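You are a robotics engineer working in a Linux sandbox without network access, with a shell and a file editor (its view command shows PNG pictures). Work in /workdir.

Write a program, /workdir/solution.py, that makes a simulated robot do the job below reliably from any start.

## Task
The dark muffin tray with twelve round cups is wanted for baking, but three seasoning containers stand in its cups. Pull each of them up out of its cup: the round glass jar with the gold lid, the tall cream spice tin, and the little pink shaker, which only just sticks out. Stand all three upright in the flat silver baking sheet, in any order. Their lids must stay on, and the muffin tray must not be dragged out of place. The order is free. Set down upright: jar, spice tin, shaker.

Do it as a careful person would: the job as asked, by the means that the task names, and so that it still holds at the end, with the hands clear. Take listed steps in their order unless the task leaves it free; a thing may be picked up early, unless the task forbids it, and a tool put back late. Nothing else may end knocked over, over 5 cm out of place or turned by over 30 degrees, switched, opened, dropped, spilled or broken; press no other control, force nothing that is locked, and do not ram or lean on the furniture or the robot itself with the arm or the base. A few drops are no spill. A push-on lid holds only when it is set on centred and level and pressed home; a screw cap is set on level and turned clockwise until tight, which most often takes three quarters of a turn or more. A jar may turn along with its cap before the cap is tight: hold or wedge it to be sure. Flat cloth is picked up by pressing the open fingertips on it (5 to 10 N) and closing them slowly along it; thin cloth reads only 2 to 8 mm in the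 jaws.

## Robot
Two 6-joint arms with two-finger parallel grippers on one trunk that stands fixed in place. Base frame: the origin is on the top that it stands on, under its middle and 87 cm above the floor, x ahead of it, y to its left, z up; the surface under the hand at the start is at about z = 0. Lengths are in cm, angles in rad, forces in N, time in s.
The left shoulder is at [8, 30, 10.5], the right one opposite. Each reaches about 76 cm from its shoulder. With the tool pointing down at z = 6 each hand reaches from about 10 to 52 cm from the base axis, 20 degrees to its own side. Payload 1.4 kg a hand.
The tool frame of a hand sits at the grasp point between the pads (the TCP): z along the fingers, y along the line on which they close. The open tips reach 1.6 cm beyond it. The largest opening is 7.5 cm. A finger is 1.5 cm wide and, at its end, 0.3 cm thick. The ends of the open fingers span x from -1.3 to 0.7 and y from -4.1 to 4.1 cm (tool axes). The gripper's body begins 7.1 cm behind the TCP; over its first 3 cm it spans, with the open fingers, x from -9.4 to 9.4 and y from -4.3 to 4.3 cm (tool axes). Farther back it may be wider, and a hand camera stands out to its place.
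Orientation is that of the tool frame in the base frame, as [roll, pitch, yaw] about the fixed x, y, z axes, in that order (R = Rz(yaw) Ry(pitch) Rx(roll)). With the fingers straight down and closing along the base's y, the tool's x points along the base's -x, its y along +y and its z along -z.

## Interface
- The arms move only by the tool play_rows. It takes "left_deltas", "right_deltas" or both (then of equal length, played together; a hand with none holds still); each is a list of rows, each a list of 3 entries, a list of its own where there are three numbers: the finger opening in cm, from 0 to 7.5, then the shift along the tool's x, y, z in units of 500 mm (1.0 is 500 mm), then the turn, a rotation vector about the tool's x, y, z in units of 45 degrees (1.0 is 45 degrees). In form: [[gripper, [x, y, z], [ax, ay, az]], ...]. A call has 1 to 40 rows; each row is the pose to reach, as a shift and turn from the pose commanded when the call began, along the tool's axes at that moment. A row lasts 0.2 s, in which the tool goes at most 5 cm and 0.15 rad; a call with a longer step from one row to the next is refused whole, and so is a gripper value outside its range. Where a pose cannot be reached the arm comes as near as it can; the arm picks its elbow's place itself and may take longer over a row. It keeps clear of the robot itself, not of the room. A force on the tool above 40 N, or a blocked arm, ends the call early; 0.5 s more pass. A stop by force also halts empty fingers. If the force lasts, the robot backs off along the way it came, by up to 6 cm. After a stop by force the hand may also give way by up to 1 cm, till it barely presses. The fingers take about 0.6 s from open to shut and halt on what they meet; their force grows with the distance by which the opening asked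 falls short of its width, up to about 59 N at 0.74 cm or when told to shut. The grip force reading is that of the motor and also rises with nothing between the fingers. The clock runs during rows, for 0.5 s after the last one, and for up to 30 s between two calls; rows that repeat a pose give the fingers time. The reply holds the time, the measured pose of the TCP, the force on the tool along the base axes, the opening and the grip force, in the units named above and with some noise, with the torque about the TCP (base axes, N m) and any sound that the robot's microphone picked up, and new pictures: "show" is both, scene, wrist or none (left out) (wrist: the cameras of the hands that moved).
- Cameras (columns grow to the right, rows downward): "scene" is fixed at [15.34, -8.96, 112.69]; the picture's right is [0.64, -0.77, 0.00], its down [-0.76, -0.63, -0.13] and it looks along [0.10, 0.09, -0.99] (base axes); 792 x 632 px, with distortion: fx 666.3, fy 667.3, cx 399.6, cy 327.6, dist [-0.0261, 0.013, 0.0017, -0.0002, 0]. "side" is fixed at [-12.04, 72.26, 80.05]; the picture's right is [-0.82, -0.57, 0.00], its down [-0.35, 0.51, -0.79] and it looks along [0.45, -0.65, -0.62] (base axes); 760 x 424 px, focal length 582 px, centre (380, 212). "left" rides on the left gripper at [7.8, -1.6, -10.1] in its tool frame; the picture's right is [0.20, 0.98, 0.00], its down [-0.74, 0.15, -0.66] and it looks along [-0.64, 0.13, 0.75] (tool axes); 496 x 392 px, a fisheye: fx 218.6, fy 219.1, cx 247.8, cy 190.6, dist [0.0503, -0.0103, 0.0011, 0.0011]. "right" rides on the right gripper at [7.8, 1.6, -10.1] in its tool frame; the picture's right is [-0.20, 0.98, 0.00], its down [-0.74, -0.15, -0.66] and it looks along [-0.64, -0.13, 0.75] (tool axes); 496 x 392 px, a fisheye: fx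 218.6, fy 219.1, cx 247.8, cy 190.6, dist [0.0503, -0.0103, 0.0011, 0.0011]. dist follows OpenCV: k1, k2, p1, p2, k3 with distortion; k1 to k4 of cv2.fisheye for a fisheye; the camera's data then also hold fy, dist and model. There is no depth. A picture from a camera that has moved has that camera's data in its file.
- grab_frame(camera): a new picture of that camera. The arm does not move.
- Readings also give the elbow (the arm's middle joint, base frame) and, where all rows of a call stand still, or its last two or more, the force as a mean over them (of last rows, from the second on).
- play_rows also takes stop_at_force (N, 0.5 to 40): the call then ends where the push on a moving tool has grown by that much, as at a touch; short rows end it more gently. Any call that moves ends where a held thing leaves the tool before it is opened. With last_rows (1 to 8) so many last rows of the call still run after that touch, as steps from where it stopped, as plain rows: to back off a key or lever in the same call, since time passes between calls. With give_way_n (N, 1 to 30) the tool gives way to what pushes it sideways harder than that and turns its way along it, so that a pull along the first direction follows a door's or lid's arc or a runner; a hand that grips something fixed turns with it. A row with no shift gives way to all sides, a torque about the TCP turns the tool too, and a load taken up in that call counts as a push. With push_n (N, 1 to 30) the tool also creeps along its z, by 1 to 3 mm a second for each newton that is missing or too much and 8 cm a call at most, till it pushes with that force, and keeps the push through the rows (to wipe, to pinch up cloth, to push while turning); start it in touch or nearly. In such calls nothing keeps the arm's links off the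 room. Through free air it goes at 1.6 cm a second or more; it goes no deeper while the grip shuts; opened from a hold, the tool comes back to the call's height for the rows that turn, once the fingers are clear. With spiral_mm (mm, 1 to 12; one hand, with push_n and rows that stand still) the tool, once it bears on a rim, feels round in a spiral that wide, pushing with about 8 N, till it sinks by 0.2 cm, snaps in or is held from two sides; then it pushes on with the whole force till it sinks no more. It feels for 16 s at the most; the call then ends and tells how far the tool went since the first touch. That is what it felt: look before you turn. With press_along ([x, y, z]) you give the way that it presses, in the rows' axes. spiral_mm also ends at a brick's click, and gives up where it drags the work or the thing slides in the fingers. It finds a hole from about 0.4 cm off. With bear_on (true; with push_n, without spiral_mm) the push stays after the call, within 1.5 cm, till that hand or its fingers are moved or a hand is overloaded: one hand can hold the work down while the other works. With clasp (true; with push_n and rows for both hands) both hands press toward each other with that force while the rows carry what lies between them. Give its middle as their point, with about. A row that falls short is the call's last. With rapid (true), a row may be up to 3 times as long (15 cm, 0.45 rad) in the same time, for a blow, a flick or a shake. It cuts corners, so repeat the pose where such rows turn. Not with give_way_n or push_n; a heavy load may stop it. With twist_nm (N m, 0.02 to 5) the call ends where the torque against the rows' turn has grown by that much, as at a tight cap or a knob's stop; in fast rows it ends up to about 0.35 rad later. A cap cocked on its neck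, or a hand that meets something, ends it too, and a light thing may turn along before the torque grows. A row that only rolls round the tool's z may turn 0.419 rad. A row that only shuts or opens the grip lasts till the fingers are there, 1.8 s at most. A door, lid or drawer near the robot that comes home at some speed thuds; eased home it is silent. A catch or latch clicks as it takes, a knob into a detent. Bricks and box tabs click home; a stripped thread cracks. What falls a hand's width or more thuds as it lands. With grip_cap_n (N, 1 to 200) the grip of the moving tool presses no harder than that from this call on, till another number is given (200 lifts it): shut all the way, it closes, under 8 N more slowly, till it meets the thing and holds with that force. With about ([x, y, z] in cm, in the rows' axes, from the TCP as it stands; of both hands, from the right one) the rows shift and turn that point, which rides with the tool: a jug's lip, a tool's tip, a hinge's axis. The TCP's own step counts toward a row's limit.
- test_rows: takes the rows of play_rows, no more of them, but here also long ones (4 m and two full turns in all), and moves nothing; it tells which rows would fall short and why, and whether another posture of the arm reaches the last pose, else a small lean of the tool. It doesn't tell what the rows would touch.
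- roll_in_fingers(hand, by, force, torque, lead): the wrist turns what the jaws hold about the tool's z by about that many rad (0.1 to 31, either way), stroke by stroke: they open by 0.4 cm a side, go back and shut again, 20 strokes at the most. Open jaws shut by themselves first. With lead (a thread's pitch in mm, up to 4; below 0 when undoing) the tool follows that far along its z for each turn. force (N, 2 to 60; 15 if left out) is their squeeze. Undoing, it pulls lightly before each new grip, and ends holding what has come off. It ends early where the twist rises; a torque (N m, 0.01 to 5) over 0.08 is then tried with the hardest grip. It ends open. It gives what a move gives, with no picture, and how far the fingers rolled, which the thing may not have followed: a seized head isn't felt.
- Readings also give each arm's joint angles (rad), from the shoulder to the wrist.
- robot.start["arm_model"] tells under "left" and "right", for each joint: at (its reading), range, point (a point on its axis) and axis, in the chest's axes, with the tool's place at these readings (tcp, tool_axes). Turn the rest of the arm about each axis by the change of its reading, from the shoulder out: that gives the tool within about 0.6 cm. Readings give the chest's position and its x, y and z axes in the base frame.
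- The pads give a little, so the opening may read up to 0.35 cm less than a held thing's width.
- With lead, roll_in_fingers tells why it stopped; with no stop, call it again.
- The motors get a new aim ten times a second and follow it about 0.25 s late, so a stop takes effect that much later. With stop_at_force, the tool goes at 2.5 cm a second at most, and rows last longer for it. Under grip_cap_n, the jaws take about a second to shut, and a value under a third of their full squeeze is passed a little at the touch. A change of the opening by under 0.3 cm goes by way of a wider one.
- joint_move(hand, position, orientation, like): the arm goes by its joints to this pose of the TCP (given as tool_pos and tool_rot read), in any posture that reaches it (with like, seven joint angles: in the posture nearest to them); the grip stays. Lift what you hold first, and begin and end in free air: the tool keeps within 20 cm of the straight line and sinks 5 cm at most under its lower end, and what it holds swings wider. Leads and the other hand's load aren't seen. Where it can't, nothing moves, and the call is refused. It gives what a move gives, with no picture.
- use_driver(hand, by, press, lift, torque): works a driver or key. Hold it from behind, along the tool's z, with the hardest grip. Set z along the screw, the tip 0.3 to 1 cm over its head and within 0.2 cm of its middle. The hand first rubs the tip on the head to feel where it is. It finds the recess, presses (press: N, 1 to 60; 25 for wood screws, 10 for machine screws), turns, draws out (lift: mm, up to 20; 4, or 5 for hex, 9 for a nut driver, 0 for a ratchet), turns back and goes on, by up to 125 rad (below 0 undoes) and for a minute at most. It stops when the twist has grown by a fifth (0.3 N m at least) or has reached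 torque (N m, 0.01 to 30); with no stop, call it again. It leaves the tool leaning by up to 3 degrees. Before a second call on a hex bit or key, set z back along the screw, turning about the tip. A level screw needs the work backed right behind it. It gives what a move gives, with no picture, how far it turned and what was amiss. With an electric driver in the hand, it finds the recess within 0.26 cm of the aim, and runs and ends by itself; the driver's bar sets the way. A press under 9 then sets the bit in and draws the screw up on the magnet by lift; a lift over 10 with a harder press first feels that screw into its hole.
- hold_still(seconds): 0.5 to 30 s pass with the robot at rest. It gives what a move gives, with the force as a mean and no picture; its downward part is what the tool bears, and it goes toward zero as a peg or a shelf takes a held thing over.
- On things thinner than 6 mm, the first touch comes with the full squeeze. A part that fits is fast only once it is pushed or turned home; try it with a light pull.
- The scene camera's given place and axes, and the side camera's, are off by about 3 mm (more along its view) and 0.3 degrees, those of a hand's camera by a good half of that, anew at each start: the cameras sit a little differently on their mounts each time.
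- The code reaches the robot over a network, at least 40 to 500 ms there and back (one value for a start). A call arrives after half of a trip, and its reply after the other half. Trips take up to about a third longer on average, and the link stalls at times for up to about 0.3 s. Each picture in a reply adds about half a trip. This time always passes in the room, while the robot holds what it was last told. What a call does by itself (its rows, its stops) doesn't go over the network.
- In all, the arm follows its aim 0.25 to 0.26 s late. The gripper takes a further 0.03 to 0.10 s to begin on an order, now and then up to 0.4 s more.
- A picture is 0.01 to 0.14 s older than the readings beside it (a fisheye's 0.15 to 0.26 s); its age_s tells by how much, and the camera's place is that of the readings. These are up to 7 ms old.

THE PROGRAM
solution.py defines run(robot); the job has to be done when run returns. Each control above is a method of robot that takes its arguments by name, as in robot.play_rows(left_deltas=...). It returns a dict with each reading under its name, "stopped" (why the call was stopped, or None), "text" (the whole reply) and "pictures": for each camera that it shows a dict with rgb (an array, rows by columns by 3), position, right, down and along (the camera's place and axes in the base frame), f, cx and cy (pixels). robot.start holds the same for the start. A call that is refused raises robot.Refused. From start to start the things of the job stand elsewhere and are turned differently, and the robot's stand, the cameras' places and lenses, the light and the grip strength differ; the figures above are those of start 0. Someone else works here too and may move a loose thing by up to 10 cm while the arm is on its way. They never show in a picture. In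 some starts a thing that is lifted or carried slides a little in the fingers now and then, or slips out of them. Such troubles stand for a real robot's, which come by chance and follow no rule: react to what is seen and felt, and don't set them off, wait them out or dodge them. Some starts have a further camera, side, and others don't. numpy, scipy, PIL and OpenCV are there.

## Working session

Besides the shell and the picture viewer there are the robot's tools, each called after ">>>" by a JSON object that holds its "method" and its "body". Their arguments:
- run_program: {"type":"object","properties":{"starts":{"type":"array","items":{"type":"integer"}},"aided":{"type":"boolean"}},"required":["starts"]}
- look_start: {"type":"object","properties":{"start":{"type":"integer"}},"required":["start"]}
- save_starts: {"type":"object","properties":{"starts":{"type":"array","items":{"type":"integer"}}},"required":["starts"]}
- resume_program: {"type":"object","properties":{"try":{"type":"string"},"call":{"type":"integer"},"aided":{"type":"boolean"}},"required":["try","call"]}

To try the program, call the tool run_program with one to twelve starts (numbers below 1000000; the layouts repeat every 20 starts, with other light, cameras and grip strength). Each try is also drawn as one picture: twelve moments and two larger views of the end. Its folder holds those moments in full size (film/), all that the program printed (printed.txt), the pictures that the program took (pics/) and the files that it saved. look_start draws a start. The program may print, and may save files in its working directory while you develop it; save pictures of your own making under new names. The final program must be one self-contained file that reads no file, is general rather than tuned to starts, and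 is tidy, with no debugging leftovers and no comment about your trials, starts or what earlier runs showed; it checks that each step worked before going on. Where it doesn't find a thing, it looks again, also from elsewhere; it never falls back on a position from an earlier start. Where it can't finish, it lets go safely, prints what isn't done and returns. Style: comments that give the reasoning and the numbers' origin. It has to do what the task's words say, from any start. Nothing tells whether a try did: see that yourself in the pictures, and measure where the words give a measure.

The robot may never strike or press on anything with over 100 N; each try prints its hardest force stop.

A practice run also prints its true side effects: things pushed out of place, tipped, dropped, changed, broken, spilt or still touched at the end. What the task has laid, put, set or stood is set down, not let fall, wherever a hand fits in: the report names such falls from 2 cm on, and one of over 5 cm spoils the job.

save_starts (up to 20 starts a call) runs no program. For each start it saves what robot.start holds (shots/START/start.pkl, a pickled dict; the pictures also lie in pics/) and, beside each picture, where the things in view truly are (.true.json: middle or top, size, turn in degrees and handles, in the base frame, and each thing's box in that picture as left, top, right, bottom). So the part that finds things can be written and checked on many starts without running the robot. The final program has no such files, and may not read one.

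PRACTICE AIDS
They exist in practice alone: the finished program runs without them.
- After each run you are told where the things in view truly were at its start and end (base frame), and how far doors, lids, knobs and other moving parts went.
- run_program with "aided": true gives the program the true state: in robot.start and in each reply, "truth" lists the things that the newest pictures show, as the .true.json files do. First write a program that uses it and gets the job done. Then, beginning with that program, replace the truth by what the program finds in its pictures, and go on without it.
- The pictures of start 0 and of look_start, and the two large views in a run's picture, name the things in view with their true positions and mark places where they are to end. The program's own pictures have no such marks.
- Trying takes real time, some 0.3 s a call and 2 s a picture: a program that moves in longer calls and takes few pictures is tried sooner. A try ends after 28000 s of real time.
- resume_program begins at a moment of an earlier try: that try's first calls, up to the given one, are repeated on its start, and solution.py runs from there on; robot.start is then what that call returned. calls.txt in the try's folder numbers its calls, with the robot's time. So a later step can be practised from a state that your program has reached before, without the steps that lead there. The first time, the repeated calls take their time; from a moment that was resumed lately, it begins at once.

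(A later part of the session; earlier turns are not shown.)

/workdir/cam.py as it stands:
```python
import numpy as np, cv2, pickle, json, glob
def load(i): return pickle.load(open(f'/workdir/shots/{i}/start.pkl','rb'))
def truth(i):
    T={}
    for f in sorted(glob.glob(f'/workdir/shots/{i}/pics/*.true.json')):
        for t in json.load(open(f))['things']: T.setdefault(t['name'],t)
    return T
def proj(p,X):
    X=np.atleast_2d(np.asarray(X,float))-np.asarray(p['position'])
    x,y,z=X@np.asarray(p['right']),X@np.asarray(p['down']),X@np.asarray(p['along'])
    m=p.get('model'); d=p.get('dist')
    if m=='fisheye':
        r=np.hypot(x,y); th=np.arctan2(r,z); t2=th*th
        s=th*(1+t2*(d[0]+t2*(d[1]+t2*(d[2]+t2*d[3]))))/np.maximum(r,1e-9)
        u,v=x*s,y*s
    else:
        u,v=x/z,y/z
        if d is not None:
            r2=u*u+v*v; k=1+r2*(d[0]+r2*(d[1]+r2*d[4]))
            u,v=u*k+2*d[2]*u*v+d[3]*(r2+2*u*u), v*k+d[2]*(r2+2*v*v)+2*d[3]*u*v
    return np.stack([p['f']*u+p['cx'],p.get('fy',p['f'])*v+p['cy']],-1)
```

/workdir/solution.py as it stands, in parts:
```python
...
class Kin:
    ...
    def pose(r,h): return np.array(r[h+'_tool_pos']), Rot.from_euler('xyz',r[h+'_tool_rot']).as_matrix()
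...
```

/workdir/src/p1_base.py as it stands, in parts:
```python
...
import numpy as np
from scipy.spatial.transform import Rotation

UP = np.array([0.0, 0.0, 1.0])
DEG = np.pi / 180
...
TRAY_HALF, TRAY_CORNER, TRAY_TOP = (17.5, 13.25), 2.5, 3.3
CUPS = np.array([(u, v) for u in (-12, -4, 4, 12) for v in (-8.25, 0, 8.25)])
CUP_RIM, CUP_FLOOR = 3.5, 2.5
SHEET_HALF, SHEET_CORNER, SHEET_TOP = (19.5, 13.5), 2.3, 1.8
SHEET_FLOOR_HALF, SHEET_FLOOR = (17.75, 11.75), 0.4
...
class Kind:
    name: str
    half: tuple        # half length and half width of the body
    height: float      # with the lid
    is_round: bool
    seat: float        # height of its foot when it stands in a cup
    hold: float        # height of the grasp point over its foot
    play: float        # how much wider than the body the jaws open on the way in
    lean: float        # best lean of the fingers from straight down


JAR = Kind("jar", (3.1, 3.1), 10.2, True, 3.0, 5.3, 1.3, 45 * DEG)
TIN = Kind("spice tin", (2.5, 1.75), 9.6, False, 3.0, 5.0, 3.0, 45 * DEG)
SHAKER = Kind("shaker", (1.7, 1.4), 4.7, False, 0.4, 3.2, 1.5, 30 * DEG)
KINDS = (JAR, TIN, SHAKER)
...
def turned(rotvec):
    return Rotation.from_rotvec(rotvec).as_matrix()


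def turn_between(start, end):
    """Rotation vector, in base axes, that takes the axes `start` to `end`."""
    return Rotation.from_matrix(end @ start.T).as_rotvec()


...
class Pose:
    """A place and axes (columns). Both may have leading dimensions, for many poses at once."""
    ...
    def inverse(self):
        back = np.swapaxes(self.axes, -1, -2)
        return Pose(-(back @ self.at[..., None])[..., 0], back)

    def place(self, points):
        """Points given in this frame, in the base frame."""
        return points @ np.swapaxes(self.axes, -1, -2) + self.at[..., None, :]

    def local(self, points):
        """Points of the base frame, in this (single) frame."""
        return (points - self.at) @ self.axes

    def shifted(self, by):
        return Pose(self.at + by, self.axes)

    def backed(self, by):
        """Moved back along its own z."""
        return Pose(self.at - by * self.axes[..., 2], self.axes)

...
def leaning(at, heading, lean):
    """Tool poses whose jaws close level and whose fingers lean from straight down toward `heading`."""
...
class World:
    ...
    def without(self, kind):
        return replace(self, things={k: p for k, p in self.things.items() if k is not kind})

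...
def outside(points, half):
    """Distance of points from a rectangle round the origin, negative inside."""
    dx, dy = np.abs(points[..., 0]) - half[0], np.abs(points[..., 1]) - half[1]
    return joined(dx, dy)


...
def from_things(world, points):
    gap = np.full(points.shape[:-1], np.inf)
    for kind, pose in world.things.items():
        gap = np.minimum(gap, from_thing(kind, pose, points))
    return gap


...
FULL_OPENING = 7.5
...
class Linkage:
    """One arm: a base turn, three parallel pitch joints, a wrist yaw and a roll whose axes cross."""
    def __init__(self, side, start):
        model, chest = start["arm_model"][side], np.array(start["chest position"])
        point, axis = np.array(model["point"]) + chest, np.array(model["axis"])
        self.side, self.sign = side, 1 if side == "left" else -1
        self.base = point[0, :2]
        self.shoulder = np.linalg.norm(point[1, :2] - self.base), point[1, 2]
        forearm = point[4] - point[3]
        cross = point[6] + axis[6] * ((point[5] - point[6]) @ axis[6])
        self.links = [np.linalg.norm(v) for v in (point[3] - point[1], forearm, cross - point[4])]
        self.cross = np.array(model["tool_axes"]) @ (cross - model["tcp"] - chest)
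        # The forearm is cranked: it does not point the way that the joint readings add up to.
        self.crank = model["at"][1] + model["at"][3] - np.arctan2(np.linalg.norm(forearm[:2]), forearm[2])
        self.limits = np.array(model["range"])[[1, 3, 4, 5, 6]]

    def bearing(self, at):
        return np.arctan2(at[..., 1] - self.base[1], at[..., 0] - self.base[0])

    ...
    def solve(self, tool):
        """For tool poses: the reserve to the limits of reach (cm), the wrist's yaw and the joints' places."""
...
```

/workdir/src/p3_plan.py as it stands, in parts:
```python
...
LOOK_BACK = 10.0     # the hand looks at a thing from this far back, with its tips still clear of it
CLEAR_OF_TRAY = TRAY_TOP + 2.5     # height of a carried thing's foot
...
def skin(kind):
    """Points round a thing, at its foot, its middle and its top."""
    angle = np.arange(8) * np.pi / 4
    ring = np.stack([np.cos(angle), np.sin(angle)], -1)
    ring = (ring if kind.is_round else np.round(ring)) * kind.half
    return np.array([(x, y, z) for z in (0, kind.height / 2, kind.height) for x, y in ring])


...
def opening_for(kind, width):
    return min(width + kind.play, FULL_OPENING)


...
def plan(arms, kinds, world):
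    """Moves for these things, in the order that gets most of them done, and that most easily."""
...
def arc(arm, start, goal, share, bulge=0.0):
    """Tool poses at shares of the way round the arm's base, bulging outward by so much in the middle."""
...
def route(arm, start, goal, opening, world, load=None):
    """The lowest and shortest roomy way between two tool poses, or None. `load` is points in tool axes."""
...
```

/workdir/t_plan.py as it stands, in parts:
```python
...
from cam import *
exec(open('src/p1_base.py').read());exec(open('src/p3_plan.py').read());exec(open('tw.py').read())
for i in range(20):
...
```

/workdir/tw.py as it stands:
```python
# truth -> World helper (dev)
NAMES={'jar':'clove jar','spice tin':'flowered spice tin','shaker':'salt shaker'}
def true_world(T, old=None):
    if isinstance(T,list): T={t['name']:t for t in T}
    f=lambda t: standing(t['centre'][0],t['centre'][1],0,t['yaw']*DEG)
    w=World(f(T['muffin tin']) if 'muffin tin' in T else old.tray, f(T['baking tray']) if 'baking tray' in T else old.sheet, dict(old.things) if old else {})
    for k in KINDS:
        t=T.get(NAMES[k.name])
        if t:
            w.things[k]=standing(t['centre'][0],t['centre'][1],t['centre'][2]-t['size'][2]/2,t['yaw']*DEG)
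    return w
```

```bash
cd /workdir; cat > src/p2_vision.py <<'E'
# ------------------------------------------------------------------ pictures and outlines

def sample(image, pixels):
    """The image's values at these pixels, interpolated; zero outside it."""
    flat = np.float32(np.clip(pixels, -10, 5000)).reshape(-1, 2)
    padded = np.concatenate([flat, np.zeros((-len(flat) % 1024, 2), np.float32)]).reshape(-1, 1024, 2)
    values = cv2.remap(image, padded, None, cv2.INTER_LINEAR).reshape((-1,) + image.shape[2:])
    return values[:len(flat)].reshape(pixels.shape[:-1] + image.shape[2:])


def edge_field(rgb):
    """Each pixel's edge as contrast times (cos, sin) of twice its direction, in units of the picture's grain.

    The doubled angle makes light-to-dark and dark-to-light the same, and lets clutter average to zero.
    """
    smooth = cv2.GaussianBlur(np.float32(rgb), (0, 0), 0.9)
    level = cv2.GaussianBlur(smooth.mean(2), (0, 0), 6)[..., None] + 25
    gx, gy = cv2.Scharr(smooth, -1, 1, 0) / level, cv2.Scharr(smooth, -1, 0, 1) / level
    tensor = np.dstack([(gx * gx - gy * gy).sum(2), 2 * (gx * gy).sum(2)])
    contrast = np.sqrt(np.linalg.norm(tensor, axis=2))
    grain = max(np.median(contrast[rgb.max(2) > 12]), 0.15)
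    return tensor / (contrast[..., None] + 1e-6) / np.float32(grain)


def saturated(edges):
    """So that a faint edge counts nearly as much as a glaring one, and grain hardly at all."""
    contrast = np.linalg.norm(edges, axis=-1, keepdims=True)
    return edges * contrast / (contrast ** 2 + 9)


class Picture:
    """One camera's picture with its lens and place. `covered` marks the pixels that show the robot."""

    def __init__(self, data):
        self.rgb = np.asarray(data["rgb"])
        axes = np.stack([data["right"], data["down"], data["along"]], -1)
        self.pose = Pose(np.array(data["position"], float), Rotation.from_matrix(axes).as_matrix())
        self.focal = np.array([data["f"], data.get("fy", data["f"])])
        self.centre = np.array([data["cx"], data["cy"]])
        self.dist, self.fisheye = data.get("dist"), data.get("model") == "fisheye"
        self.edges = edge_field(self.rgb)
        self.covered = np.ones(self.rgb.shape[:2], np.uint8)
        self.covered[4:-4, 4:-4] = 0
        if self.fisheye:
            # The picture ends in a black circle, which is no edge of anything.
            rows, columns = np.indices(self.covered.shape)
            self.covered[np.hypot(columns - self.centre[0], rows - self.centre[1]) > 1.12 * self.focal[0]] = 1
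        self.blurred = {}

    def project(self, points):
        x, y, z = np.moveaxis(self.pose.local(points), -1, 0)
        if self.fisheye:
            off_axis = np.hypot(x, y) + 1e-9
            angle = np.arctan2(off_axis, z)
            scale = angle * np.polyval([*self.dist[::-1], 1], np.minimum(angle, 1.3) ** 2) / off_axis
            u, v = x * scale, y * scale
        else:
            u, v = x / np.maximum(z, 1), y / np.maximum(z, 1)
            if self.dist is not None:
                k1, k2, p1, p2, k3 = self.dist
                r2 = np.minimum(u * u + v * v, 1.5)
                radial = 1 + r2 * (k1 + r2 * (k2 + r2 * k3))
                u, v = (u * radial + 2 * p1 * u * v + p2 * (r2 + 2 * u * u),
                        v * radial + 2 * p2 * u * v + p1 * (r2 + 2 * v * v))
        return np.stack([u, v], -1) * self.focal + self.centre

    def cover(self, corners, margin):
        """Mark the convex body with these corners as robot, with a margin in pixels."""
        hull = cv2.convexHull(np.int32(np.clip(self.project(corners), -3000, 3000)))
        cv2.fillConvexPoly(self.covered, hull, 1)
        cv2.polylines(self.covered, [hull], True, 1, 2 * margin)
        self.blurred = {}

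    def shows(self, points):
        return sample(1 - self.covered, self.project(points)) > 0

    def evidence(self, blur):
        """The saturated edges, smeared so that an outline that is a few pixels off still feels them."""
        if blur not in self.blurred:
            field_ = saturated(self.edges) * (1 - self.covered)[..., None]
            self.blurred[blur] = cv2.GaussianBlur(field_, (0, 0), blur) * np.float32(np.hypot(1, blur / 1.5))
        return self.blurred[blur]


def edges_along(corners, step, closed=False):
    """Short pieces (pairs of points) spaced along a polyline."""
    corners = np.array(corners, float)
    if closed:
        corners = np.concatenate([corners, corners[:1]])
    run = np.concatenate([[0], np.cumsum(np.linalg.norm(np.diff(corners, axis=0), axis=1))])
    count = max(int(run[-1] / step), 2)
    at = (np.arange(count)[:, None] + 0.5) * run[-1] / count + (0, 0.02)
    return np.stack([np.interp(at, run, corners[:, k]) for k in range(3)], -1)


def rounded(half, corner, z, step, middle=(0, 0)):
    """Pieces along a level rectangle with round corners; a circle where the corners meet."""
    angle = (np.arange(48) + 0.5) * np.pi / 24
    ring = np.stack([np.cos(angle), np.sin(angle)], -1)
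    ring = ring * corner + np.sign(ring) * (np.array(half) - corner) + middle
    return edges_along(np.column_stack([ring, np.full(48, z)]), step, closed=True)


TRAY_OUTLINE = np.concatenate([rounded(TRAY_HALF, TRAY_CORNER, TRAY_TOP, 0.8)]
                              + [rounded((CUP_RIM, CUP_RIM), CUP_RIM, TRAY_TOP, 0.8, cup) for cup in CUPS])
SHEET_OUTLINE = np.concatenate([rounded(SHEET_HALF, SHEET_CORNER, SHEET_TOP - 0.2, 0.7),
                                rounded(SHEET_FLOOR_HALF, 1.0, SHEET_FLOOR, 0.7)])


def thing_outline(kind, pose, eye, step=0.3):
    """The edges that a thing shows to a camera at `eye`, in the base frame."""
    eye, (a, b), top = pose.local(eye), kind.half, kind.height
    if kind.is_round:
        toward, graze = np.arctan2(eye[1], eye[0]), np.arccos(min(a / np.hypot(*eye[:2]), 1))

        def ring(z, first, last):
            angle = toward + np.linspace(first, last, 40)
            return edges_along(np.column_stack([a * np.cos(angle), a * np.sin(angle), np.full(40, z)]), step)

        pieces = [ring(top, -np.pi, np.pi) if eye[2] > top else ring(top, -graze, graze),
                  ring(0, -np.pi, np.pi) if eye[2] < 0 else ring(0, -graze, graze)]
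        if graze > 0:
            pieces.append(ring(top - kind.lid, -graze, graze))
            for angle in (toward - graze, toward + graze):
                pieces.append(edges_along([(a * np.cos(angle), a * np.sin(angle), z) for z in (0, top)], step))
    else:
        low, high, pieces = np.array([-a, -b, 0]), np.array([a, b, top]), []
        for along in range(3):
            i, j = [k for k in range(3) if k != along]
            for side_i, side_j in itertools.product((0, 1), repeat=2):
                # An edge shows where one of the two faces that meet in it looks toward the camera.
                if any(eye[k] > high[k] if side else eye[k] < low[k] for k, side in ((i, side_i), (j, side_j))):
                    ends = np.array([low, high])
                    ends[:, i], ends[:, j] = (low, high)[side_i][i], (low, high)[side_j][j]
                    pieces.append(edges_along(ends, step))
    return placed(pose, np.concatenate(pieces))


def placed(pose, pieces):
    return pieces @ pose.axes.T + pose.at


def unhidden(picture, points, world):
    """Which of these points neither a container nor the tray hides from the camera."""
    sight = picture.pose.at - points
    reach = np.linalg.norm(sight, axis=-1, keepdims=True)
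    steps = np.minimum(np.arange(0.5, 30, 0.7)[:, None, None], reach)
    free = from_things(world, points + steps * sight / reach).min(0) > 0.15
    # A line of sight that begins under the tray's top has to leave by a cup's mouth, or beside the tray.
    sunk = points[:, 2] < TRAY_TOP - 0.05
    exit_ = world.tray.local(points + sight * ((TRAY_TOP - points[:, 2]) / np.maximum(sight[:, 2], 1e-3))[:, None])
    start = world.tray.local(points)
    cup = CUPS[np.linalg.norm(start[:, None, :2] - CUPS, axis=2).argmin(1)]
    by_mouth = np.linalg.norm(exit_[:, :2] - cup, axis=1) < CUP_RIM - 0.1
    beside = (outside(start, TRAY_HALF) > 0) & (outside(exit_, TRAY_HALF) > 0)
    return free & (~sunk | by_mouth | beside)


def nudge(change, pivot):
    """The rigid motions that turn by change[3:] about the pivot and shift by change[:3]."""
    axes = turned(change[..., 3:])
    return Pose(pivot + change[..., :3] - axes @ pivot, axes)


def doubled_normal(pixels):
    along = pixels[..., 1, :] - pixels[..., 0, :]
    along = along / (np.linalg.norm(along, axis=-1, keepdims=True) + 1e-9)
    normal = np.stack([along[..., 1], -along[..., 0]], -1)
    return normal, np.stack([normal[..., 0] ** 2 - normal[..., 1] ** 2, 2 * normal[..., 0] * normal[..., 1]], -1)


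def agreement(picture, pieces, motions, blur):
    """For each of many motions of an outline, how well it lies on the picture's edges."""
    pixels = picture.project(motions.place(pieces.reshape(-1, 3))).reshape(len(motions.at), -1, 2, 2)
    return (sample(picture.evidence(blur), pixels[:, :, 0]) * doubled_normal(pixels)[1]).sum(-1).mean(-1)


@dataclass
class Match:
    motion: Pose       # takes the outline to where the picture shows it
    support: float     # share of the outline in view that lies on an edge
    seen: float        # share of the outline that is in view


def align(picture, pieces, pivot, spread, tries=1200):
    """Move an outline rigidly onto the picture's edges.

    `spread` is how far it is likely to be off: three shifts, and three turns about the pivot.
    A random search that narrows down finds the right edges, and least squares settles on them.
    """
    spread, random = np.array(spread, float), np.random.default_rng(0)
    if len(pieces) < 12:
        return Match(nudge(np.zeros(6), pivot), 0.0, 0.0)
    few = pieces[::len(pieces) // 200 + 1]
    best = np.zeros((1, 6))
    for blur, width, count in ((4, 1.0, tries), (3, 0.35, tries // 2), (2, 0.16, tries // 3), (1.2, 0.08, tries // 3)):
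        trial = np.concatenate([best, best[random.integers(len(best), size=count)] + width * random.normal(size=(count, 6))])
        score = agreement(picture, few, nudge(trial * spread, pivot), blur) - 0.004 * (trial ** 2).sum(1)
        best = trial[np.argsort(-score)[:int(4 * blur)]]
    change = best[0]
    for window in (3.0, 3.0, 2.0, 2.0, 1.5, 1.5):
        motions = nudge(np.concatenate([[change], change + 1e-3 * np.eye(6)]) * spread, pivot)
        pixels = picture.project(motions.place(pieces.reshape(-1, 3))).reshape(7, -1, 2, 2)
        normal, doubled = doubled_normal(pixels[0])
        here = pixels[0, :, 0]
        slope = ((pixels[1:, :, 0] - here) * normal).sum(-1).T / 1e-3
        offsets = np.arange(-window - 0.5, window + 0.6, 0.25)
        profile = (sample(picture.edges, here[:, None] + offsets[:, None] * normal[:, None]) * doubled[:, None]).sum(-1)
        profile = gaussian_filter1d(profile, 1.5, axis=1, mode="nearest")
        peak = profile.argmax(1)
        contrast = np.maximum(profile.max(1), 0)
        in_view = sample(1 - picture.covered, here) > 0
        found = in_view & (np.abs(offsets[peak]) <= window) & (contrast > 2)
        weight = found * contrast ** 2 / (contrast ** 2 + 16) / (1 + (offsets[peak] / (window / 2.5)) ** 2)
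        # Neighbouring pieces err alike, so each counts as a measurement good to 2 pixels only.
        information = (slope.T * weight) @ slope / 4 + np.eye(6)
        change = change + np.linalg.solve(information, slope.T @ (weight * offsets[peak]) / 4 - change)
    support = (found & (np.abs(offsets[peak]) <= 1.25)).sum() / max(in_view.sum(), 1)
    return Match(nudge(change * spread, pivot), support, in_view.mean())


def cover_own_hand(picture, tool, opening):
    """Mark the fingers and the gripper's body in a hand camera's picture."""
    for sign in (1, -1):
        finger = np.array([(0.7, 0, 1.6), (-1.3, 0, 1.6), (0.7, 0.4, 1.6), (0.7, 0, -7.1), (-7.5, 0, -7.1),
                           (0.7, 2.6, -4.6), (0.7, 2.6, -7.1), (0.7, 1.5, -1.5)])
        picture.cover(tool.place((finger + (0, opening / 2, 0)) * (1, sign, 1)), 5)
    picture.cover(tool.place(np.array(list(itertools.product((1.2, -9.4), (-6, 0, 6), (-6.6, -11, -25))))), 4)
E
sed -i 's/^from scipy.spatial.transform import Rotation/from scipy.ndimage import gaussian_filter1d\nfrom scipy.spatial.transform import Rotation/' src/p1_base.py
python3 - <<'E'
s=open('src/p1_base.py').read()
s=s.replace("    is_round: bool\n","    lid: float         # height of the lid\n    is_round: bool\n").replace("10.2, True","10.2, 1.2, True").replace("9.6, False","9.6, 0.5, False").replace("4.7, False","4.7, 0.5, False")
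open('src/p1_base.py','w').write(s)
E
cat > lib.py <<'E'
import time,sys,glob,os
from cam import *
for _f in sorted(glob.glob('/workdir/src/p*.py')): exec(compile(open(_f).read(),_f,'exec'))
exec(open('/workdir/tw.py').read())
def tool_of(r,h): return Pose(np.array(r[h+'_tool_pos']),Rotation.from_euler('xyz',r[h+'_tool_rot']).as_matrix())
def draw(pic,sets,k=2,crop=None,gamma=0.75,cov=True):
    im=np.clip(255*(pic.rgb[:,:,::-1]/255.)**gamma,0,255).astype(np.uint8)
    im=cv2.resize(im,None,fx=k,fy=k,interpolation=cv2.INTER_CUBIC)
    if cov:
        cs,_=cv2.findContours(cv2.resize(pic.covered,None,fx=k,fy=k,interpolation=cv2.INTER_NEAREST),cv2.RETR_LIST,cv2.CHAIN_APPROX_SIMPLE); cv2.drawContours(im,cs,-1,(255,128,0),1)
    for P,col in sets:
        if P.ndim==3: P=P[:,0]
        for u,v in pic.project(P):
            if abs(u)<3000 and abs(v)<3000: cv2.circle(im,(int(round(((u+.5)*k-.5)*8)),int(round(((v+.5)*k-.5)*8))),8,col,-1,cv2.LINE_AA,3)
    return im
def mosaic(ims,n,fn,w=None):
    if w: ims=[cv2.resize(i,(w,int(w*ims[0].shape[0]/ims[0].shape[1])),interpolation=cv2.INTER_AREA) for i in ims]
    while len(ims)%n: ims.append(np.zeros_like(ims[0]))
    cv2.imwrite(fn,np.vstack([np.hstack(ims[i:i+n]) for i in range(0,len(ims),n)]))
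E
cat > t_w.py <<'E'
from lib import *
ims=[]
for i in range(20):
    s=load(i); w=true_world(truth(i)); h='left' if i in(2,9,17,10) else 'right'
    t=time.time()
    pic=Picture(s['pictures'][h]); tool=tool_of(s,h); cover_own_hand(pic,tool,7.5)
    P=placed(w.tray,TRAY_OUTLINE); P=P[unhidden(pic,P[:,0],w)&pic.shows(P[:,0])]
    m=align(pic,P,tool.at,[.7,.7,.7,.05,.05,.05])
    c=m.motion.inverse(); true=c@tool
    print(i,h,len(P),'sup %.2f seen %.2f'%(m.support,m.seen),'dp',np.round(true.at-tool.at,2),'dr',np.round(turn_between(tool.axes,true.axes)/DEG,1),'%.2fs'%(time.time()-t))
    pic.pose=c@pic.pose
    if i in(5,7,13,11,2,19): ims.append(draw(pic,[(P,(0,255,0))]+[(thing_outline(k,p,pic.pose.at),(0,0,255)) for k,p in w.things.items()]))
mosaic(ims,3,'v/a.png',660)
E
python3 t_w.py
```

```text
0 right 164 sup 0.96 seen 0.96 dp [-0.19  0.12  0.26] dr [-0.7 -2.7 -1.2] 0.19s
1 right 190 sup 0.93 seen 0.99 dp [ 0.04 -0.09  0.45] dr [ 1.2 -3.1  2.4] 0.16s
2 left 218 sup 0.93 seen 0.98 dp [ 0.04 -0.07  0.39] dr [-1.4 -0.9  0.2] 0.11s
3 right 67 sup 0.95 seen 0.97 dp [0.05 0.32 0.3 ] dr [ 1.2 -2.4  1.2] 0.10s
4 right 203 sup 0.89 seen 0.95 dp [-0.17  0.11  0.43] dr [ 0.4 -1.7 -2.6] 0.11s
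5 right 229 sup 0.89 seen 1.00 dp [ 0.18 -0.3   0.19] dr [-0.3  1.3 -0.7] 0.12s
6 right 254 sup 0.93 seen 0.98 dp [0.2  0.06 0.06] dr [-1.   0.3  0.6] 0.14s
7 right 294 sup 0.90 seen 0.97 dp [0.19 0.1  0.14] dr [-0.4 -3.6  1.4] 0.14s
8 right 271 sup 0.88 seen 0.98 dp [ 0.22  0.2  -0.04] dr [-0.3  4.2 -1.7] 0.13s
9 left 176 sup 0.91 seen 0.97 dp [ 0.04  0.02 -0.06] dr [1.  1.7 2.8] 0.16s
10 left 137 sup 0.98 seen 0.99 dp [-0.3   0.29  0.39] dr [ 0.1 -4.9 -3.4] 0.12s
11 right 309 sup 0.88 seen 0.97 dp [ 0.15  0.23 -0.01] dr [-0.8  2.8  1.9] 0.18s
12 right 270 sup 0.95 seen 0.99 dp [0.01 0.11 0.14] dr [ 1.  -1.9  4.1] 0.13s
13 right 228 sup 0.89 seen 0.98 dp [-0.2   0.19  0.39] dr [ 1.4 -2.5 -0.3] 0.12s
14 right 188 sup 0.90 seen 1.00 dp [-0.31  0.42  0.5 ] dr [ 1.2 -0.  -3.1] 0.18s
15 right 230 sup 0.92 seen 0.94 dp [-0.09 -0.03  0.19] dr [-0.7 -1.7  3.4] 0.12s
16 right 200 sup 0.89 seen 1.00 dp [-0.16 -0.06  0.01] dr [ 0.9  0.7 -0.6] 0.12s
17 left 153 sup 0.88 seen 0.95 dp [-0.1   0.14  0.32] dr [ 1.6 -2.2  3.1] 0.14s
18 right 254 sup 0.93 seen 1.00 dp [-0.27  0.08  0.48] dr [-0.1 -0.8  0.3] 0.12s
19 right 283 sup 0.93 seen 1.00 dp [-0.11  0.2   0.38] dr [-0.9  0.4  0.5] 0.13s
```

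View /workdir/v/a.png

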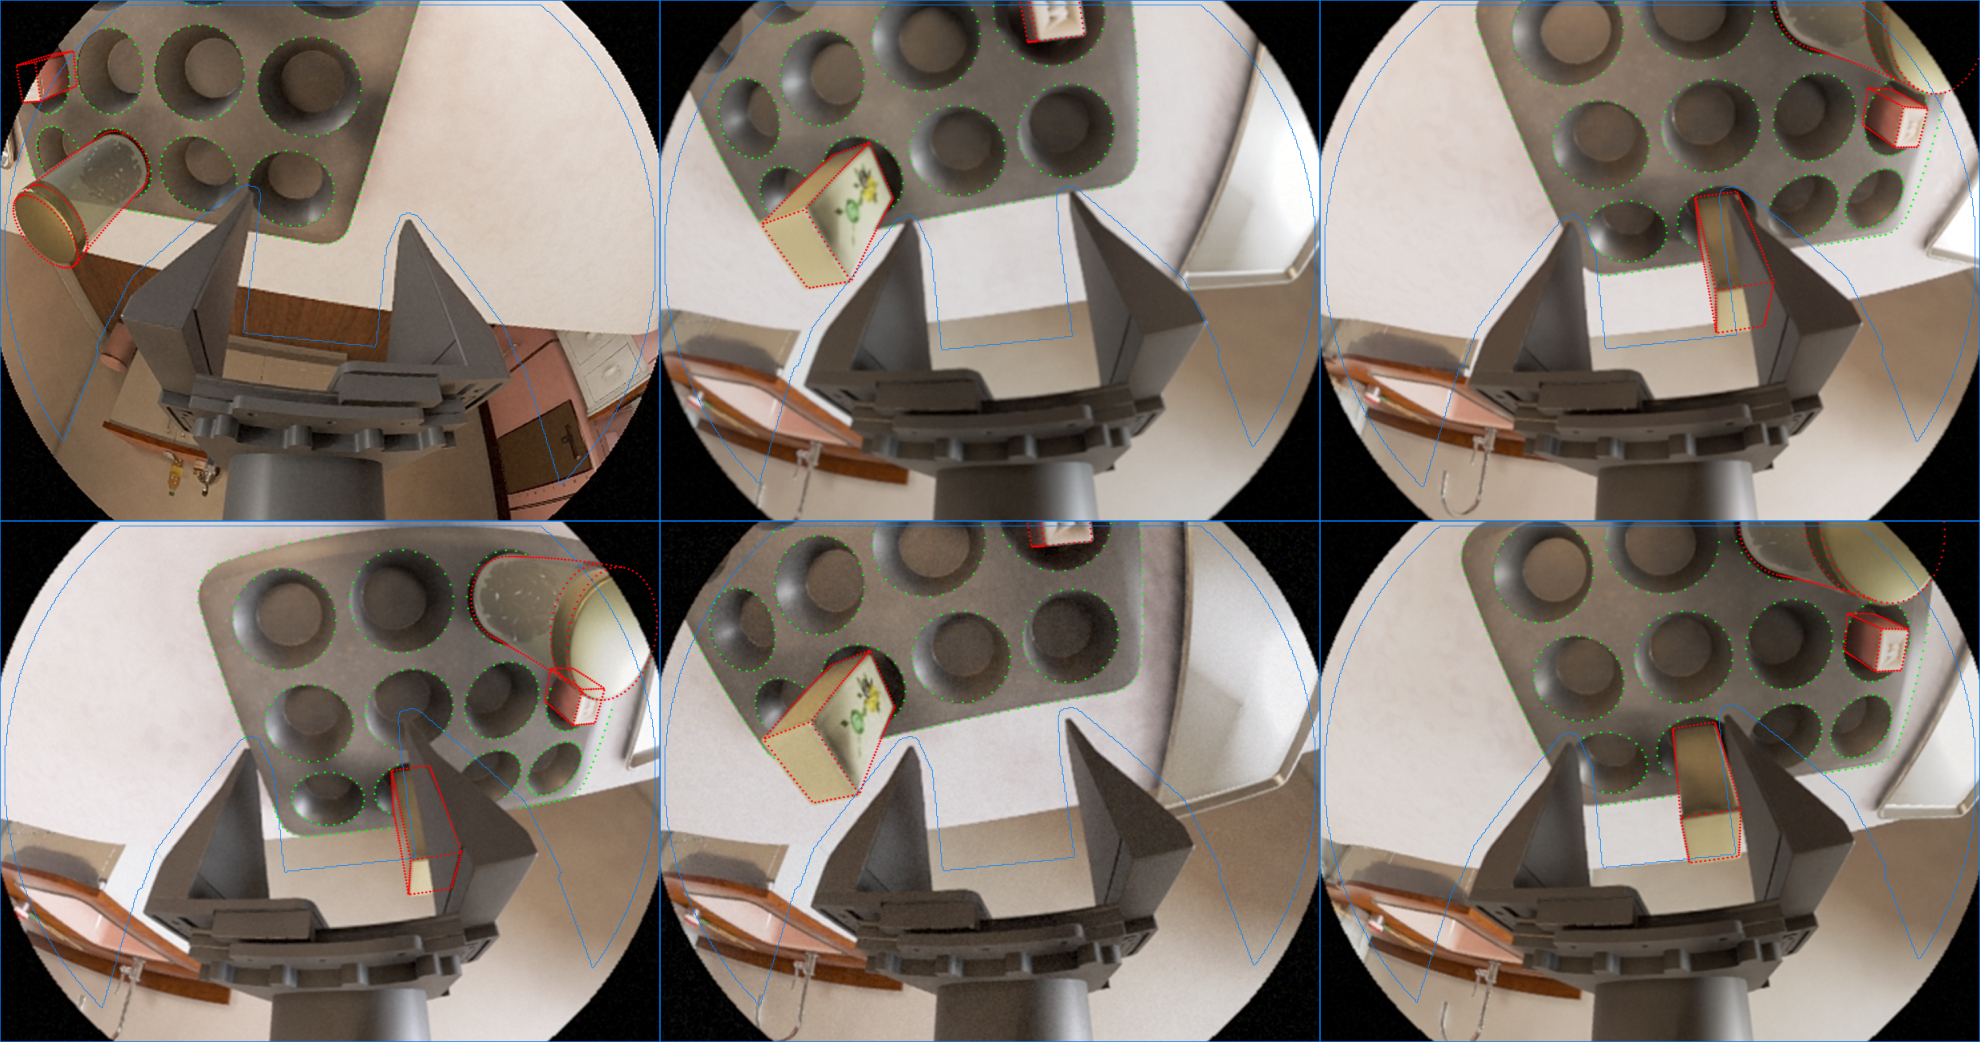

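```bash
cd /workdir; python3 - <<'E'
s=open('src/p2_vision.py').read()
s=s.replace("(0.7, 2.6, -4.6), (0.7, 2.6, -7.1), (0.7, 1.5, -1.5)","(0.7, 3.1, -5.6), (0.7, 2.8, -7.1), (0.7, 1.2, -1.5)").replace("(-6, 0, 6), (-6.6, -11, -25)","(-5, 0, 5), (-7.1, -11, -25)")
open('src/p2_vision.py','w').write(s)
E
cat > src/rec.py <<'E'
import pickle as _pickle, zlib as _zlib, traceback as _tb
class Recorder:
    def __init__(s, robot):
        s._r=robot; s.start=robot.start; s.Refused=robot.Refused; s.log=[('start',{},s.pack(robot.start),'start')]; s.truth={}; s.tag=''; s.note(robot.start)
    def note(s,r):
        for t in r.get('truth',[]) or []: s.truth[t['name']]=t
    def pack(s,r):
        r=dict(r); r['pictures']={k:{**p,'rgb':cv2.imencode('.png',np.asarray(p['rgb']))[1]} for k,p in r.get('pictures',{}).items()}
        return r
    def __getattr__(s,name):
        f=getattr(s._r,name)
        def call(**kw):
            r=f(**kw); s.note(r); s.log.append((name,kw,s.pack(r),s.tag)); return r
        return call
    def save(s): _pickle.dump(s.log,open('log.pkl','wb'))
E
cat > src/x1.py <<'E'
class Hand:
    def __init__(self, robot, side):
        self.robot, self.side = robot, side
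        self.arm = Linkage(side, robot.start)
        self.shift_error, self.turn_error = np.zeros(3), np.eye(3)
        self.opening = FULL_OPENING
        self.reply = robot.start
    def reading(self, name): return np.array(self.reply[f"{self.side}_{name}"])
    @property
    def read_pose(self): return Pose(self.reading("tool_pos"), Rotation.from_euler("xyz", self.reading("tool_rot")).as_matrix())
    @property
    def pose(self):
        r=self.read_pose
        return Pose(r.at+self.shift_error, r.axes@self.turn_error)
    def rows(self, way, step):
        now=self.pose
        way=Pose(np.concatenate([[now.at],way.at]),np.concatenate([[now.axes],way.axes]))
        rot=Rotation.from_matrix(way.axes)
        run=np.concatenate([[0],np.cumsum(np.maximum(np.linalg.norm(np.diff(way.at,axis=0),axis=1),(rot[:-1].inv()*rot[1:]).magnitude()*35)+1e-6)])
        n=int(min(max(1.4*run[-1]/step,1)+1,40)); s=np.arange(1,n+1)/n
        s=(s-0.4*np.sin(2*np.pi*s)/(2*np.pi))*run[-1]; s=np.minimum(s,run[-1])
        at=np.stack([np.interp(s,run,way.at[:,k]) for k in range(3)],-1)
        axes=Slerp(run,rot)(s).as_matrix()@self.turn_error.T
        r=self.read_pose
        return [[float(self.opening),((a-now.at)@r.axes/50).tolist(),(Rotation.from_matrix(r.axes.T@x).as_rotvec()/(np.pi/4)).tolist()] for a,x in zip(at,axes)]
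    def play(self, rows, **kw):
        self.reply=self.robot.play_rows(**{self.side+'_deltas':rows},**kw)
        return self.reply
    def go(self, way, step=3.0, **kw):
        if way.at.ndim==1: way=way[None]
        self.play(self.rows(way,step),**kw)
        self.show('go',way[-1])
    def show(self,what,goal=None):
        p=self.pose
        print('  %-8s %-5s t%.1f'%(self.robot.tag,what,self.reply['clock']),np.round(p.at,2),'' if goal is None else 'err %s %s'%(np.round(p.at-goal.at,2),np.round(turn_between(goal.axes,p.axes)/DEG,1)),'F',self.reading('contact_force'),'op',self.reading('opening'),'g',self.reading('gripper_force'),self.reply['stopped'] or '', self.reply.get('sound',''))
    def jaws(self, opening, n=4, **kw):
        self.opening=opening
        self.play([[float(opening),[0,0,0],[0,0,0]]]*n,**kw); self.show('jaws')
    def look(self, world, fit=True):
        r=self.robot.grab_frame(camera=self.side)
        pic=Picture(r['pictures'][self.side]); read=self.read_pose
        cover_own_hand(pic,read,float(self.reading('opening')))
        if not fit: return
        pic.pose=self.pose@read.inverse()@pic.pose
        P=placed(world.tray,TRAY_OUTLINE); P=P[unhidden(pic,P[:,0],world)&pic.shows(P[:,0])]
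        m=align(pic,P,self.pose.at,[.6,.6,.6,.05,.05,.05])
        true=m.motion.inverse()@self.pose
        if fit is True: self.shift_error=true.at-read.at; self.turn_error=read.axes.T@true.axes
        print('  look',len(P),'sup %.2f'%m.support,np.round(true.at-read.at,2),np.round(turn_between(read.axes,true.axes)/DEG,1))
def tr(robot,kind):
    t=robot.truth[NAMES[kind.name]]; l=robot.truth[{'jar':'clove jar lid','spice tin':'spice tin lid','shaker':'salt shaker lid'}[kind.name]]
    print('    TRUE',t['centre'],'yaw',t['yaw'],'tilt',t['tilt'],'foot',t['foot_top_z'][0],'lid d %.2f'%np.linalg.norm(np.array(t['centre'])-l['centre']),'tray',robot.truth['muffin tin']['centre'][:2],'sheet',robot.truth['baking tray']['centre'][:2])
def park_pose(arm):
    b=arm.sign*80*DEG
    return leaning(np.array([arm.base[0]+28*np.cos(b),arm.base[1]+28*np.sin(b),24.]),b,40*DEG)
def job(robot):
    hands={s:Hand(robot,s) for s in ('left','right')}
    robot.tag='park'
    for h in hands.values():
        up=leaning(h.pose.at*(1,1,0)+24*UP,h.arm.bearing(h.pose.at),40*DEG)
        way=arc(h.arm,up,park_pose(h.arm),np.linspace(0,1,20))
        h.go(way,4.0)
    robot.tag='survey'
    robot.grab_frame(camera='scene'); robot.grab_frame(camera='side')
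    world=true_world(robot.truth)
    todo=list(KINDS)
    while todo:
        world=true_world(robot.truth)
        m=plan([h.arm for h in hands.values()],todo,world)[0]; k=m.kind; h=hands[m.arm.side]; todo.remove(k)
        print('==',k.name,h.side,'lean %.0f'%(np.arccos(-m.grasp.axes[2,2])/DEG),'w',m.width)
        robot.tag='pre'; h.opening=opening_for(k,m.width)
        h.go(route(h.arm,h.pose,m.grasp.backed(LOOK_BACK),h.opening,world),3.5)
        robot.grab_frame(camera='scene'); tr(robot,k)
        w2=true_world(robot.truth)
        if np.linalg.norm(w2.things[k].at-world.things[k].at)>0.5 or np.linalg.norm(w2.sheet.at-world.sheet.at)>0.5:
            print('MOVED'); todo.append(k); h.go(route(h.arm,h.pose,park_pose(h.arm),h.opening,w2),3.5); continue
        h.look(world)
        robot.tag='mid'; h.go(m.grasp.backed(6 if k is not SHAKER else 4),1.5); h.look(world)
        robot.tag='in'; h.go(m.grasp.backed(1.0),1.0); h.go(m.grasp,0.6); h.look(world,'show'); tr(robot,k)
        robot.tag='grip'; h.jaws(0,6,grip_cap_n=GRIP); h.look(world,False); tr(robot,k)
        held=h.pose.inverse()@world.things[k]
        robot.tag='lift'; h.go(m.grasp.shifted(UP*(CLEAR_OF_TRAY-world.things[k].at[2])),0.7); h.look(world,False); tr(robot,k)
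        robot.tag='carry'
        way=route(h.arm,h.pose,m.release.shifted(UP*(CLEAR_OF_TRAY-SHEET_FLOOR)),m.width,world.without(k),held.place(skin(k)))
        h.go(way,2.5); h.look(world,False); robot.grab_frame(camera='scene'); tr(robot,k)
        if h.reading('opening')>1:
            robot.tag='above'; h.go(m.release.shifted(UP*1.6),1.0); h.look(world,False); tr(robot,k)
            robot.tag='down'
            for i in range(7):
                r=h.read_pose
                h.play([[0,(r.axes.T@(-0.2*j*UP)/50).tolist(),[0,0,0]] for j in (1,2,2)]); h.show('step'); tr(robot,k)
            h.look(world,False)
            robot.tag='open'; h.jaws(opening_for(k,m.width+1),5); tr(robot,k)
        else: print('LOST'); h.jaws(7.5)
        robot.tag='back'; h.go(h.pose.backed(LOOK_BACK),1.5); h.look(world,False); tr(robot,k)
        world=true_world(robot.truth)
        robot.tag='park'; h.go(route(h.arm,h.pose,park_pose(h.arm),h.opening,world),4.0)
        robot.tag='survey'; robot.grab_frame(camera='scene'); robot.grab_frame(camera='side')
GRIP=25
def run(robot):
    robot=Recorder(robot)
    try: job(robot)
    except Exception: print(_tb.format_exc())
    robot.save()
E
sed -i 's/import Rotation$/import Rotation, Slerp/' src/p1_base.py
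cat src/p1_base.py src/p2_vision.py src/p3_plan.py tw.py src/rec.py src/x1.py > solution.py
```

```text
(no output)
```

>>> {"method": "run_program", "body": {"starts": [0], "aided": true}}

```text
start 0: the program ran to its end; ended at 163 s after 97 calls; force stops 0; side effects: none; picture: runs/003_start0/film.png
truly, at the start (base frame, cm): clove jar middle [21.8, -13.1, 7.9], turned 180.0 degrees; baking sheet top [39.0, 28.7, 0.4], turned 30.0 degrees; flowered spice tin middle [38.3, -21.1, 7.5], turned -180.0 degrees; salt shaker middle [30.0, -5.1, 2.5], turned 180.0 degrees; spice tin lid middle [38.3, -21.1, 12.4], turned -180.0 degrees; baking tray middle [39.0, 28.7, 0.9], turned 30.0 degrees; muffin tin middle [30.0, -17.1, 1.6], turned -90.0 degrees; clove jar lid middle [22.0, -13.1, 12.4], turned 180.0 degrees; salt shaker lid middle [30.0, -5.1, 4.9], turned 180.0 degrees
truly, at the end (base frame, cm): clove jar middle [39.4, 27.1, 5.3], turned -111.0 degrees; baking sheet top [39.0, 28.7, 0.4], turned 30.0 degrees; flowered spice tin middle [27.6, 28.1, 5.0], turned -126.0 degrees; salt shaker middle [34.7, 18.4, 2.5], turned -110.0 degrees; spice tin lid middle [27.6, 28.1, 9.8], turned -126.0 degrees; clove jar lid middle [39.4, 27.1, 9.8], turned -111.0 degrees; baking tray middle [39.0, 28.7, 0.9], turned 30.0 degrees
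heet [39.0, 28.7]
  lift     go    t130.1 [ 38.19 -21.05  10.58] err [-0.11  0.05 -0.22] [-0.3  0.2  0.5] F [ 1.1 -0.3 -2.4] op 3.45 g 22.4  
    TRUE [38.1, -21.2, 10.1] yaw -180.0 tilt 1 foot 5.6 lid d 4.90 tray [30.0, -17.1] sheet [39.0, 28.7]
  carry    go    t137.7 [27.71 27.12 10.52] err [ 0.1  -0.16 -0.28] [-0.7  0.3 -0.6] F [1.9 6.8 0.4] op 3.45 g 21.9  
    TRUE [27.2, 27.0, 9.3] yaw -127.0 tilt 2 foot 4.7 lid d 4.90 tray [30.0, -17.1] sheet [39.0, 28.7]
  above    go    t139.8 [27.86 27.39  7.43] err [0.25 0.11 0.43] [ 0.2 -0.2 -0.1] F [-0.5 -1.6 -0.5] op 3.45 g 22.2  
    TRUE [27.2, 27.3, 6.4] yaw -126.0 tilt 1 foot 1.8 lid d 4.90 tray [30.0, -17.1] sheet [39.0, 28.7]
  down     step  t141.3 [27.84 27.35  7.01]  F [-1.5 -0.3  0.8] op 3.45 g 22.2  
    TRUE [27.2, 27.3, 6.0] yaw -126.0 tilt 1 foot 1.4 lid d 4.80 tray [30.0, -17.1] sheet [39.0, 28.7]
  down     step  t142.6 [27.83 27.44  6.61]  F [-0.2  0.4  1.4] op 3.45 g 21.6  
    TRUE [27.2, 27.3, 5.6] yaw -126.0 tilt 1 foot 1.0 lid d 4.80 tray [30.0, -17.1] sheet [39.0, 28.7]
  down     step  t143.8 [27.88 27.3   6.09]  F [1.  2.  0.5] op 3.45 g 22.2  
    TRUE [27.2, 27.2, 5.0] yaw -126.0 tilt 1 foot 0.4 lid d 4.90 tray [30.0, -17.1] sheet [39.0, 28.7]
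  down     step  t145.1 [27.9  27.48  5.99]  F [-0.1  1.7  2.1] op 3.45 g 21.7  
    TRUE [27.3, 27.4, 5.0] yaw -126.0 tilt 1 foot 0.4 lid d 4.80 tray [30.0, -17.1] sheet [39.0, 28.7]
  down     step  t146.3 [27.97 27.71  5.88]  F [-1.5 -1.6  4.5] op 3.45 g 21.8  
    TRUE [27.4, 27.6, 5.0] yaw -126.0 tilt 0 foot 0.4 lid d 4.80 tray [30.0, -17.1] sheet [39.0, 28.7]
  down     step  t147.6 [28.06 27.96  5.82]  F [0.6 0.7 5.7] op 3.45 g 22.1  
    TRUE [27.5, 27.9, 4.9] yaw -126.0 tilt 0 foot 0.4 lid d 4.90 tray [30.0, -17.1] sheet [39.0, 28.7]
  down     step  t148.8 [28.18 28.16  5.75]  F [-0.1  0.2  6.7] op 3.45 g 22.0  
    TRUE [27.6, 28.1, 4.9] yaw -126.0 tilt 0 foot 0.4 lid d 4.90 tray [30.0, -17.1] sheet [39.0, 28.7]
  open     jaws  t151.1 [28.   27.62  4.84]  F [-0.8 -3.4  0.9] op 7.45 g 0.1  
    TRUE [27.6, 28.1, 5.0] yaw -126.0 tilt 0 foot 0.4 lid d 4.80 tray [30.0, -17.1] sheet [39.0, 28.7]
  back     go    t153.9 [23.5  21.29 10.71] err [ 0.04  0.01 -0.39] [-0.6  0.2  0.5] F [ 1.7  6.2 -0.2] op 7.45 g 0.1  
    TRUE [27.6, 28.1, 5.0] yaw -126.0 tilt 0 foot 0.4 lid d 4.80 tray [30.0, -17.1] sheet [39.0, 28.7]
  park     go    t162.1 [ 10.52 -57.67  23.89] err [-0.37 -0.11 -0.11] [ 0.  -0.1 -0.3] F [-0.8  2.1 -3. ] op 7.45 g 0.2
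```

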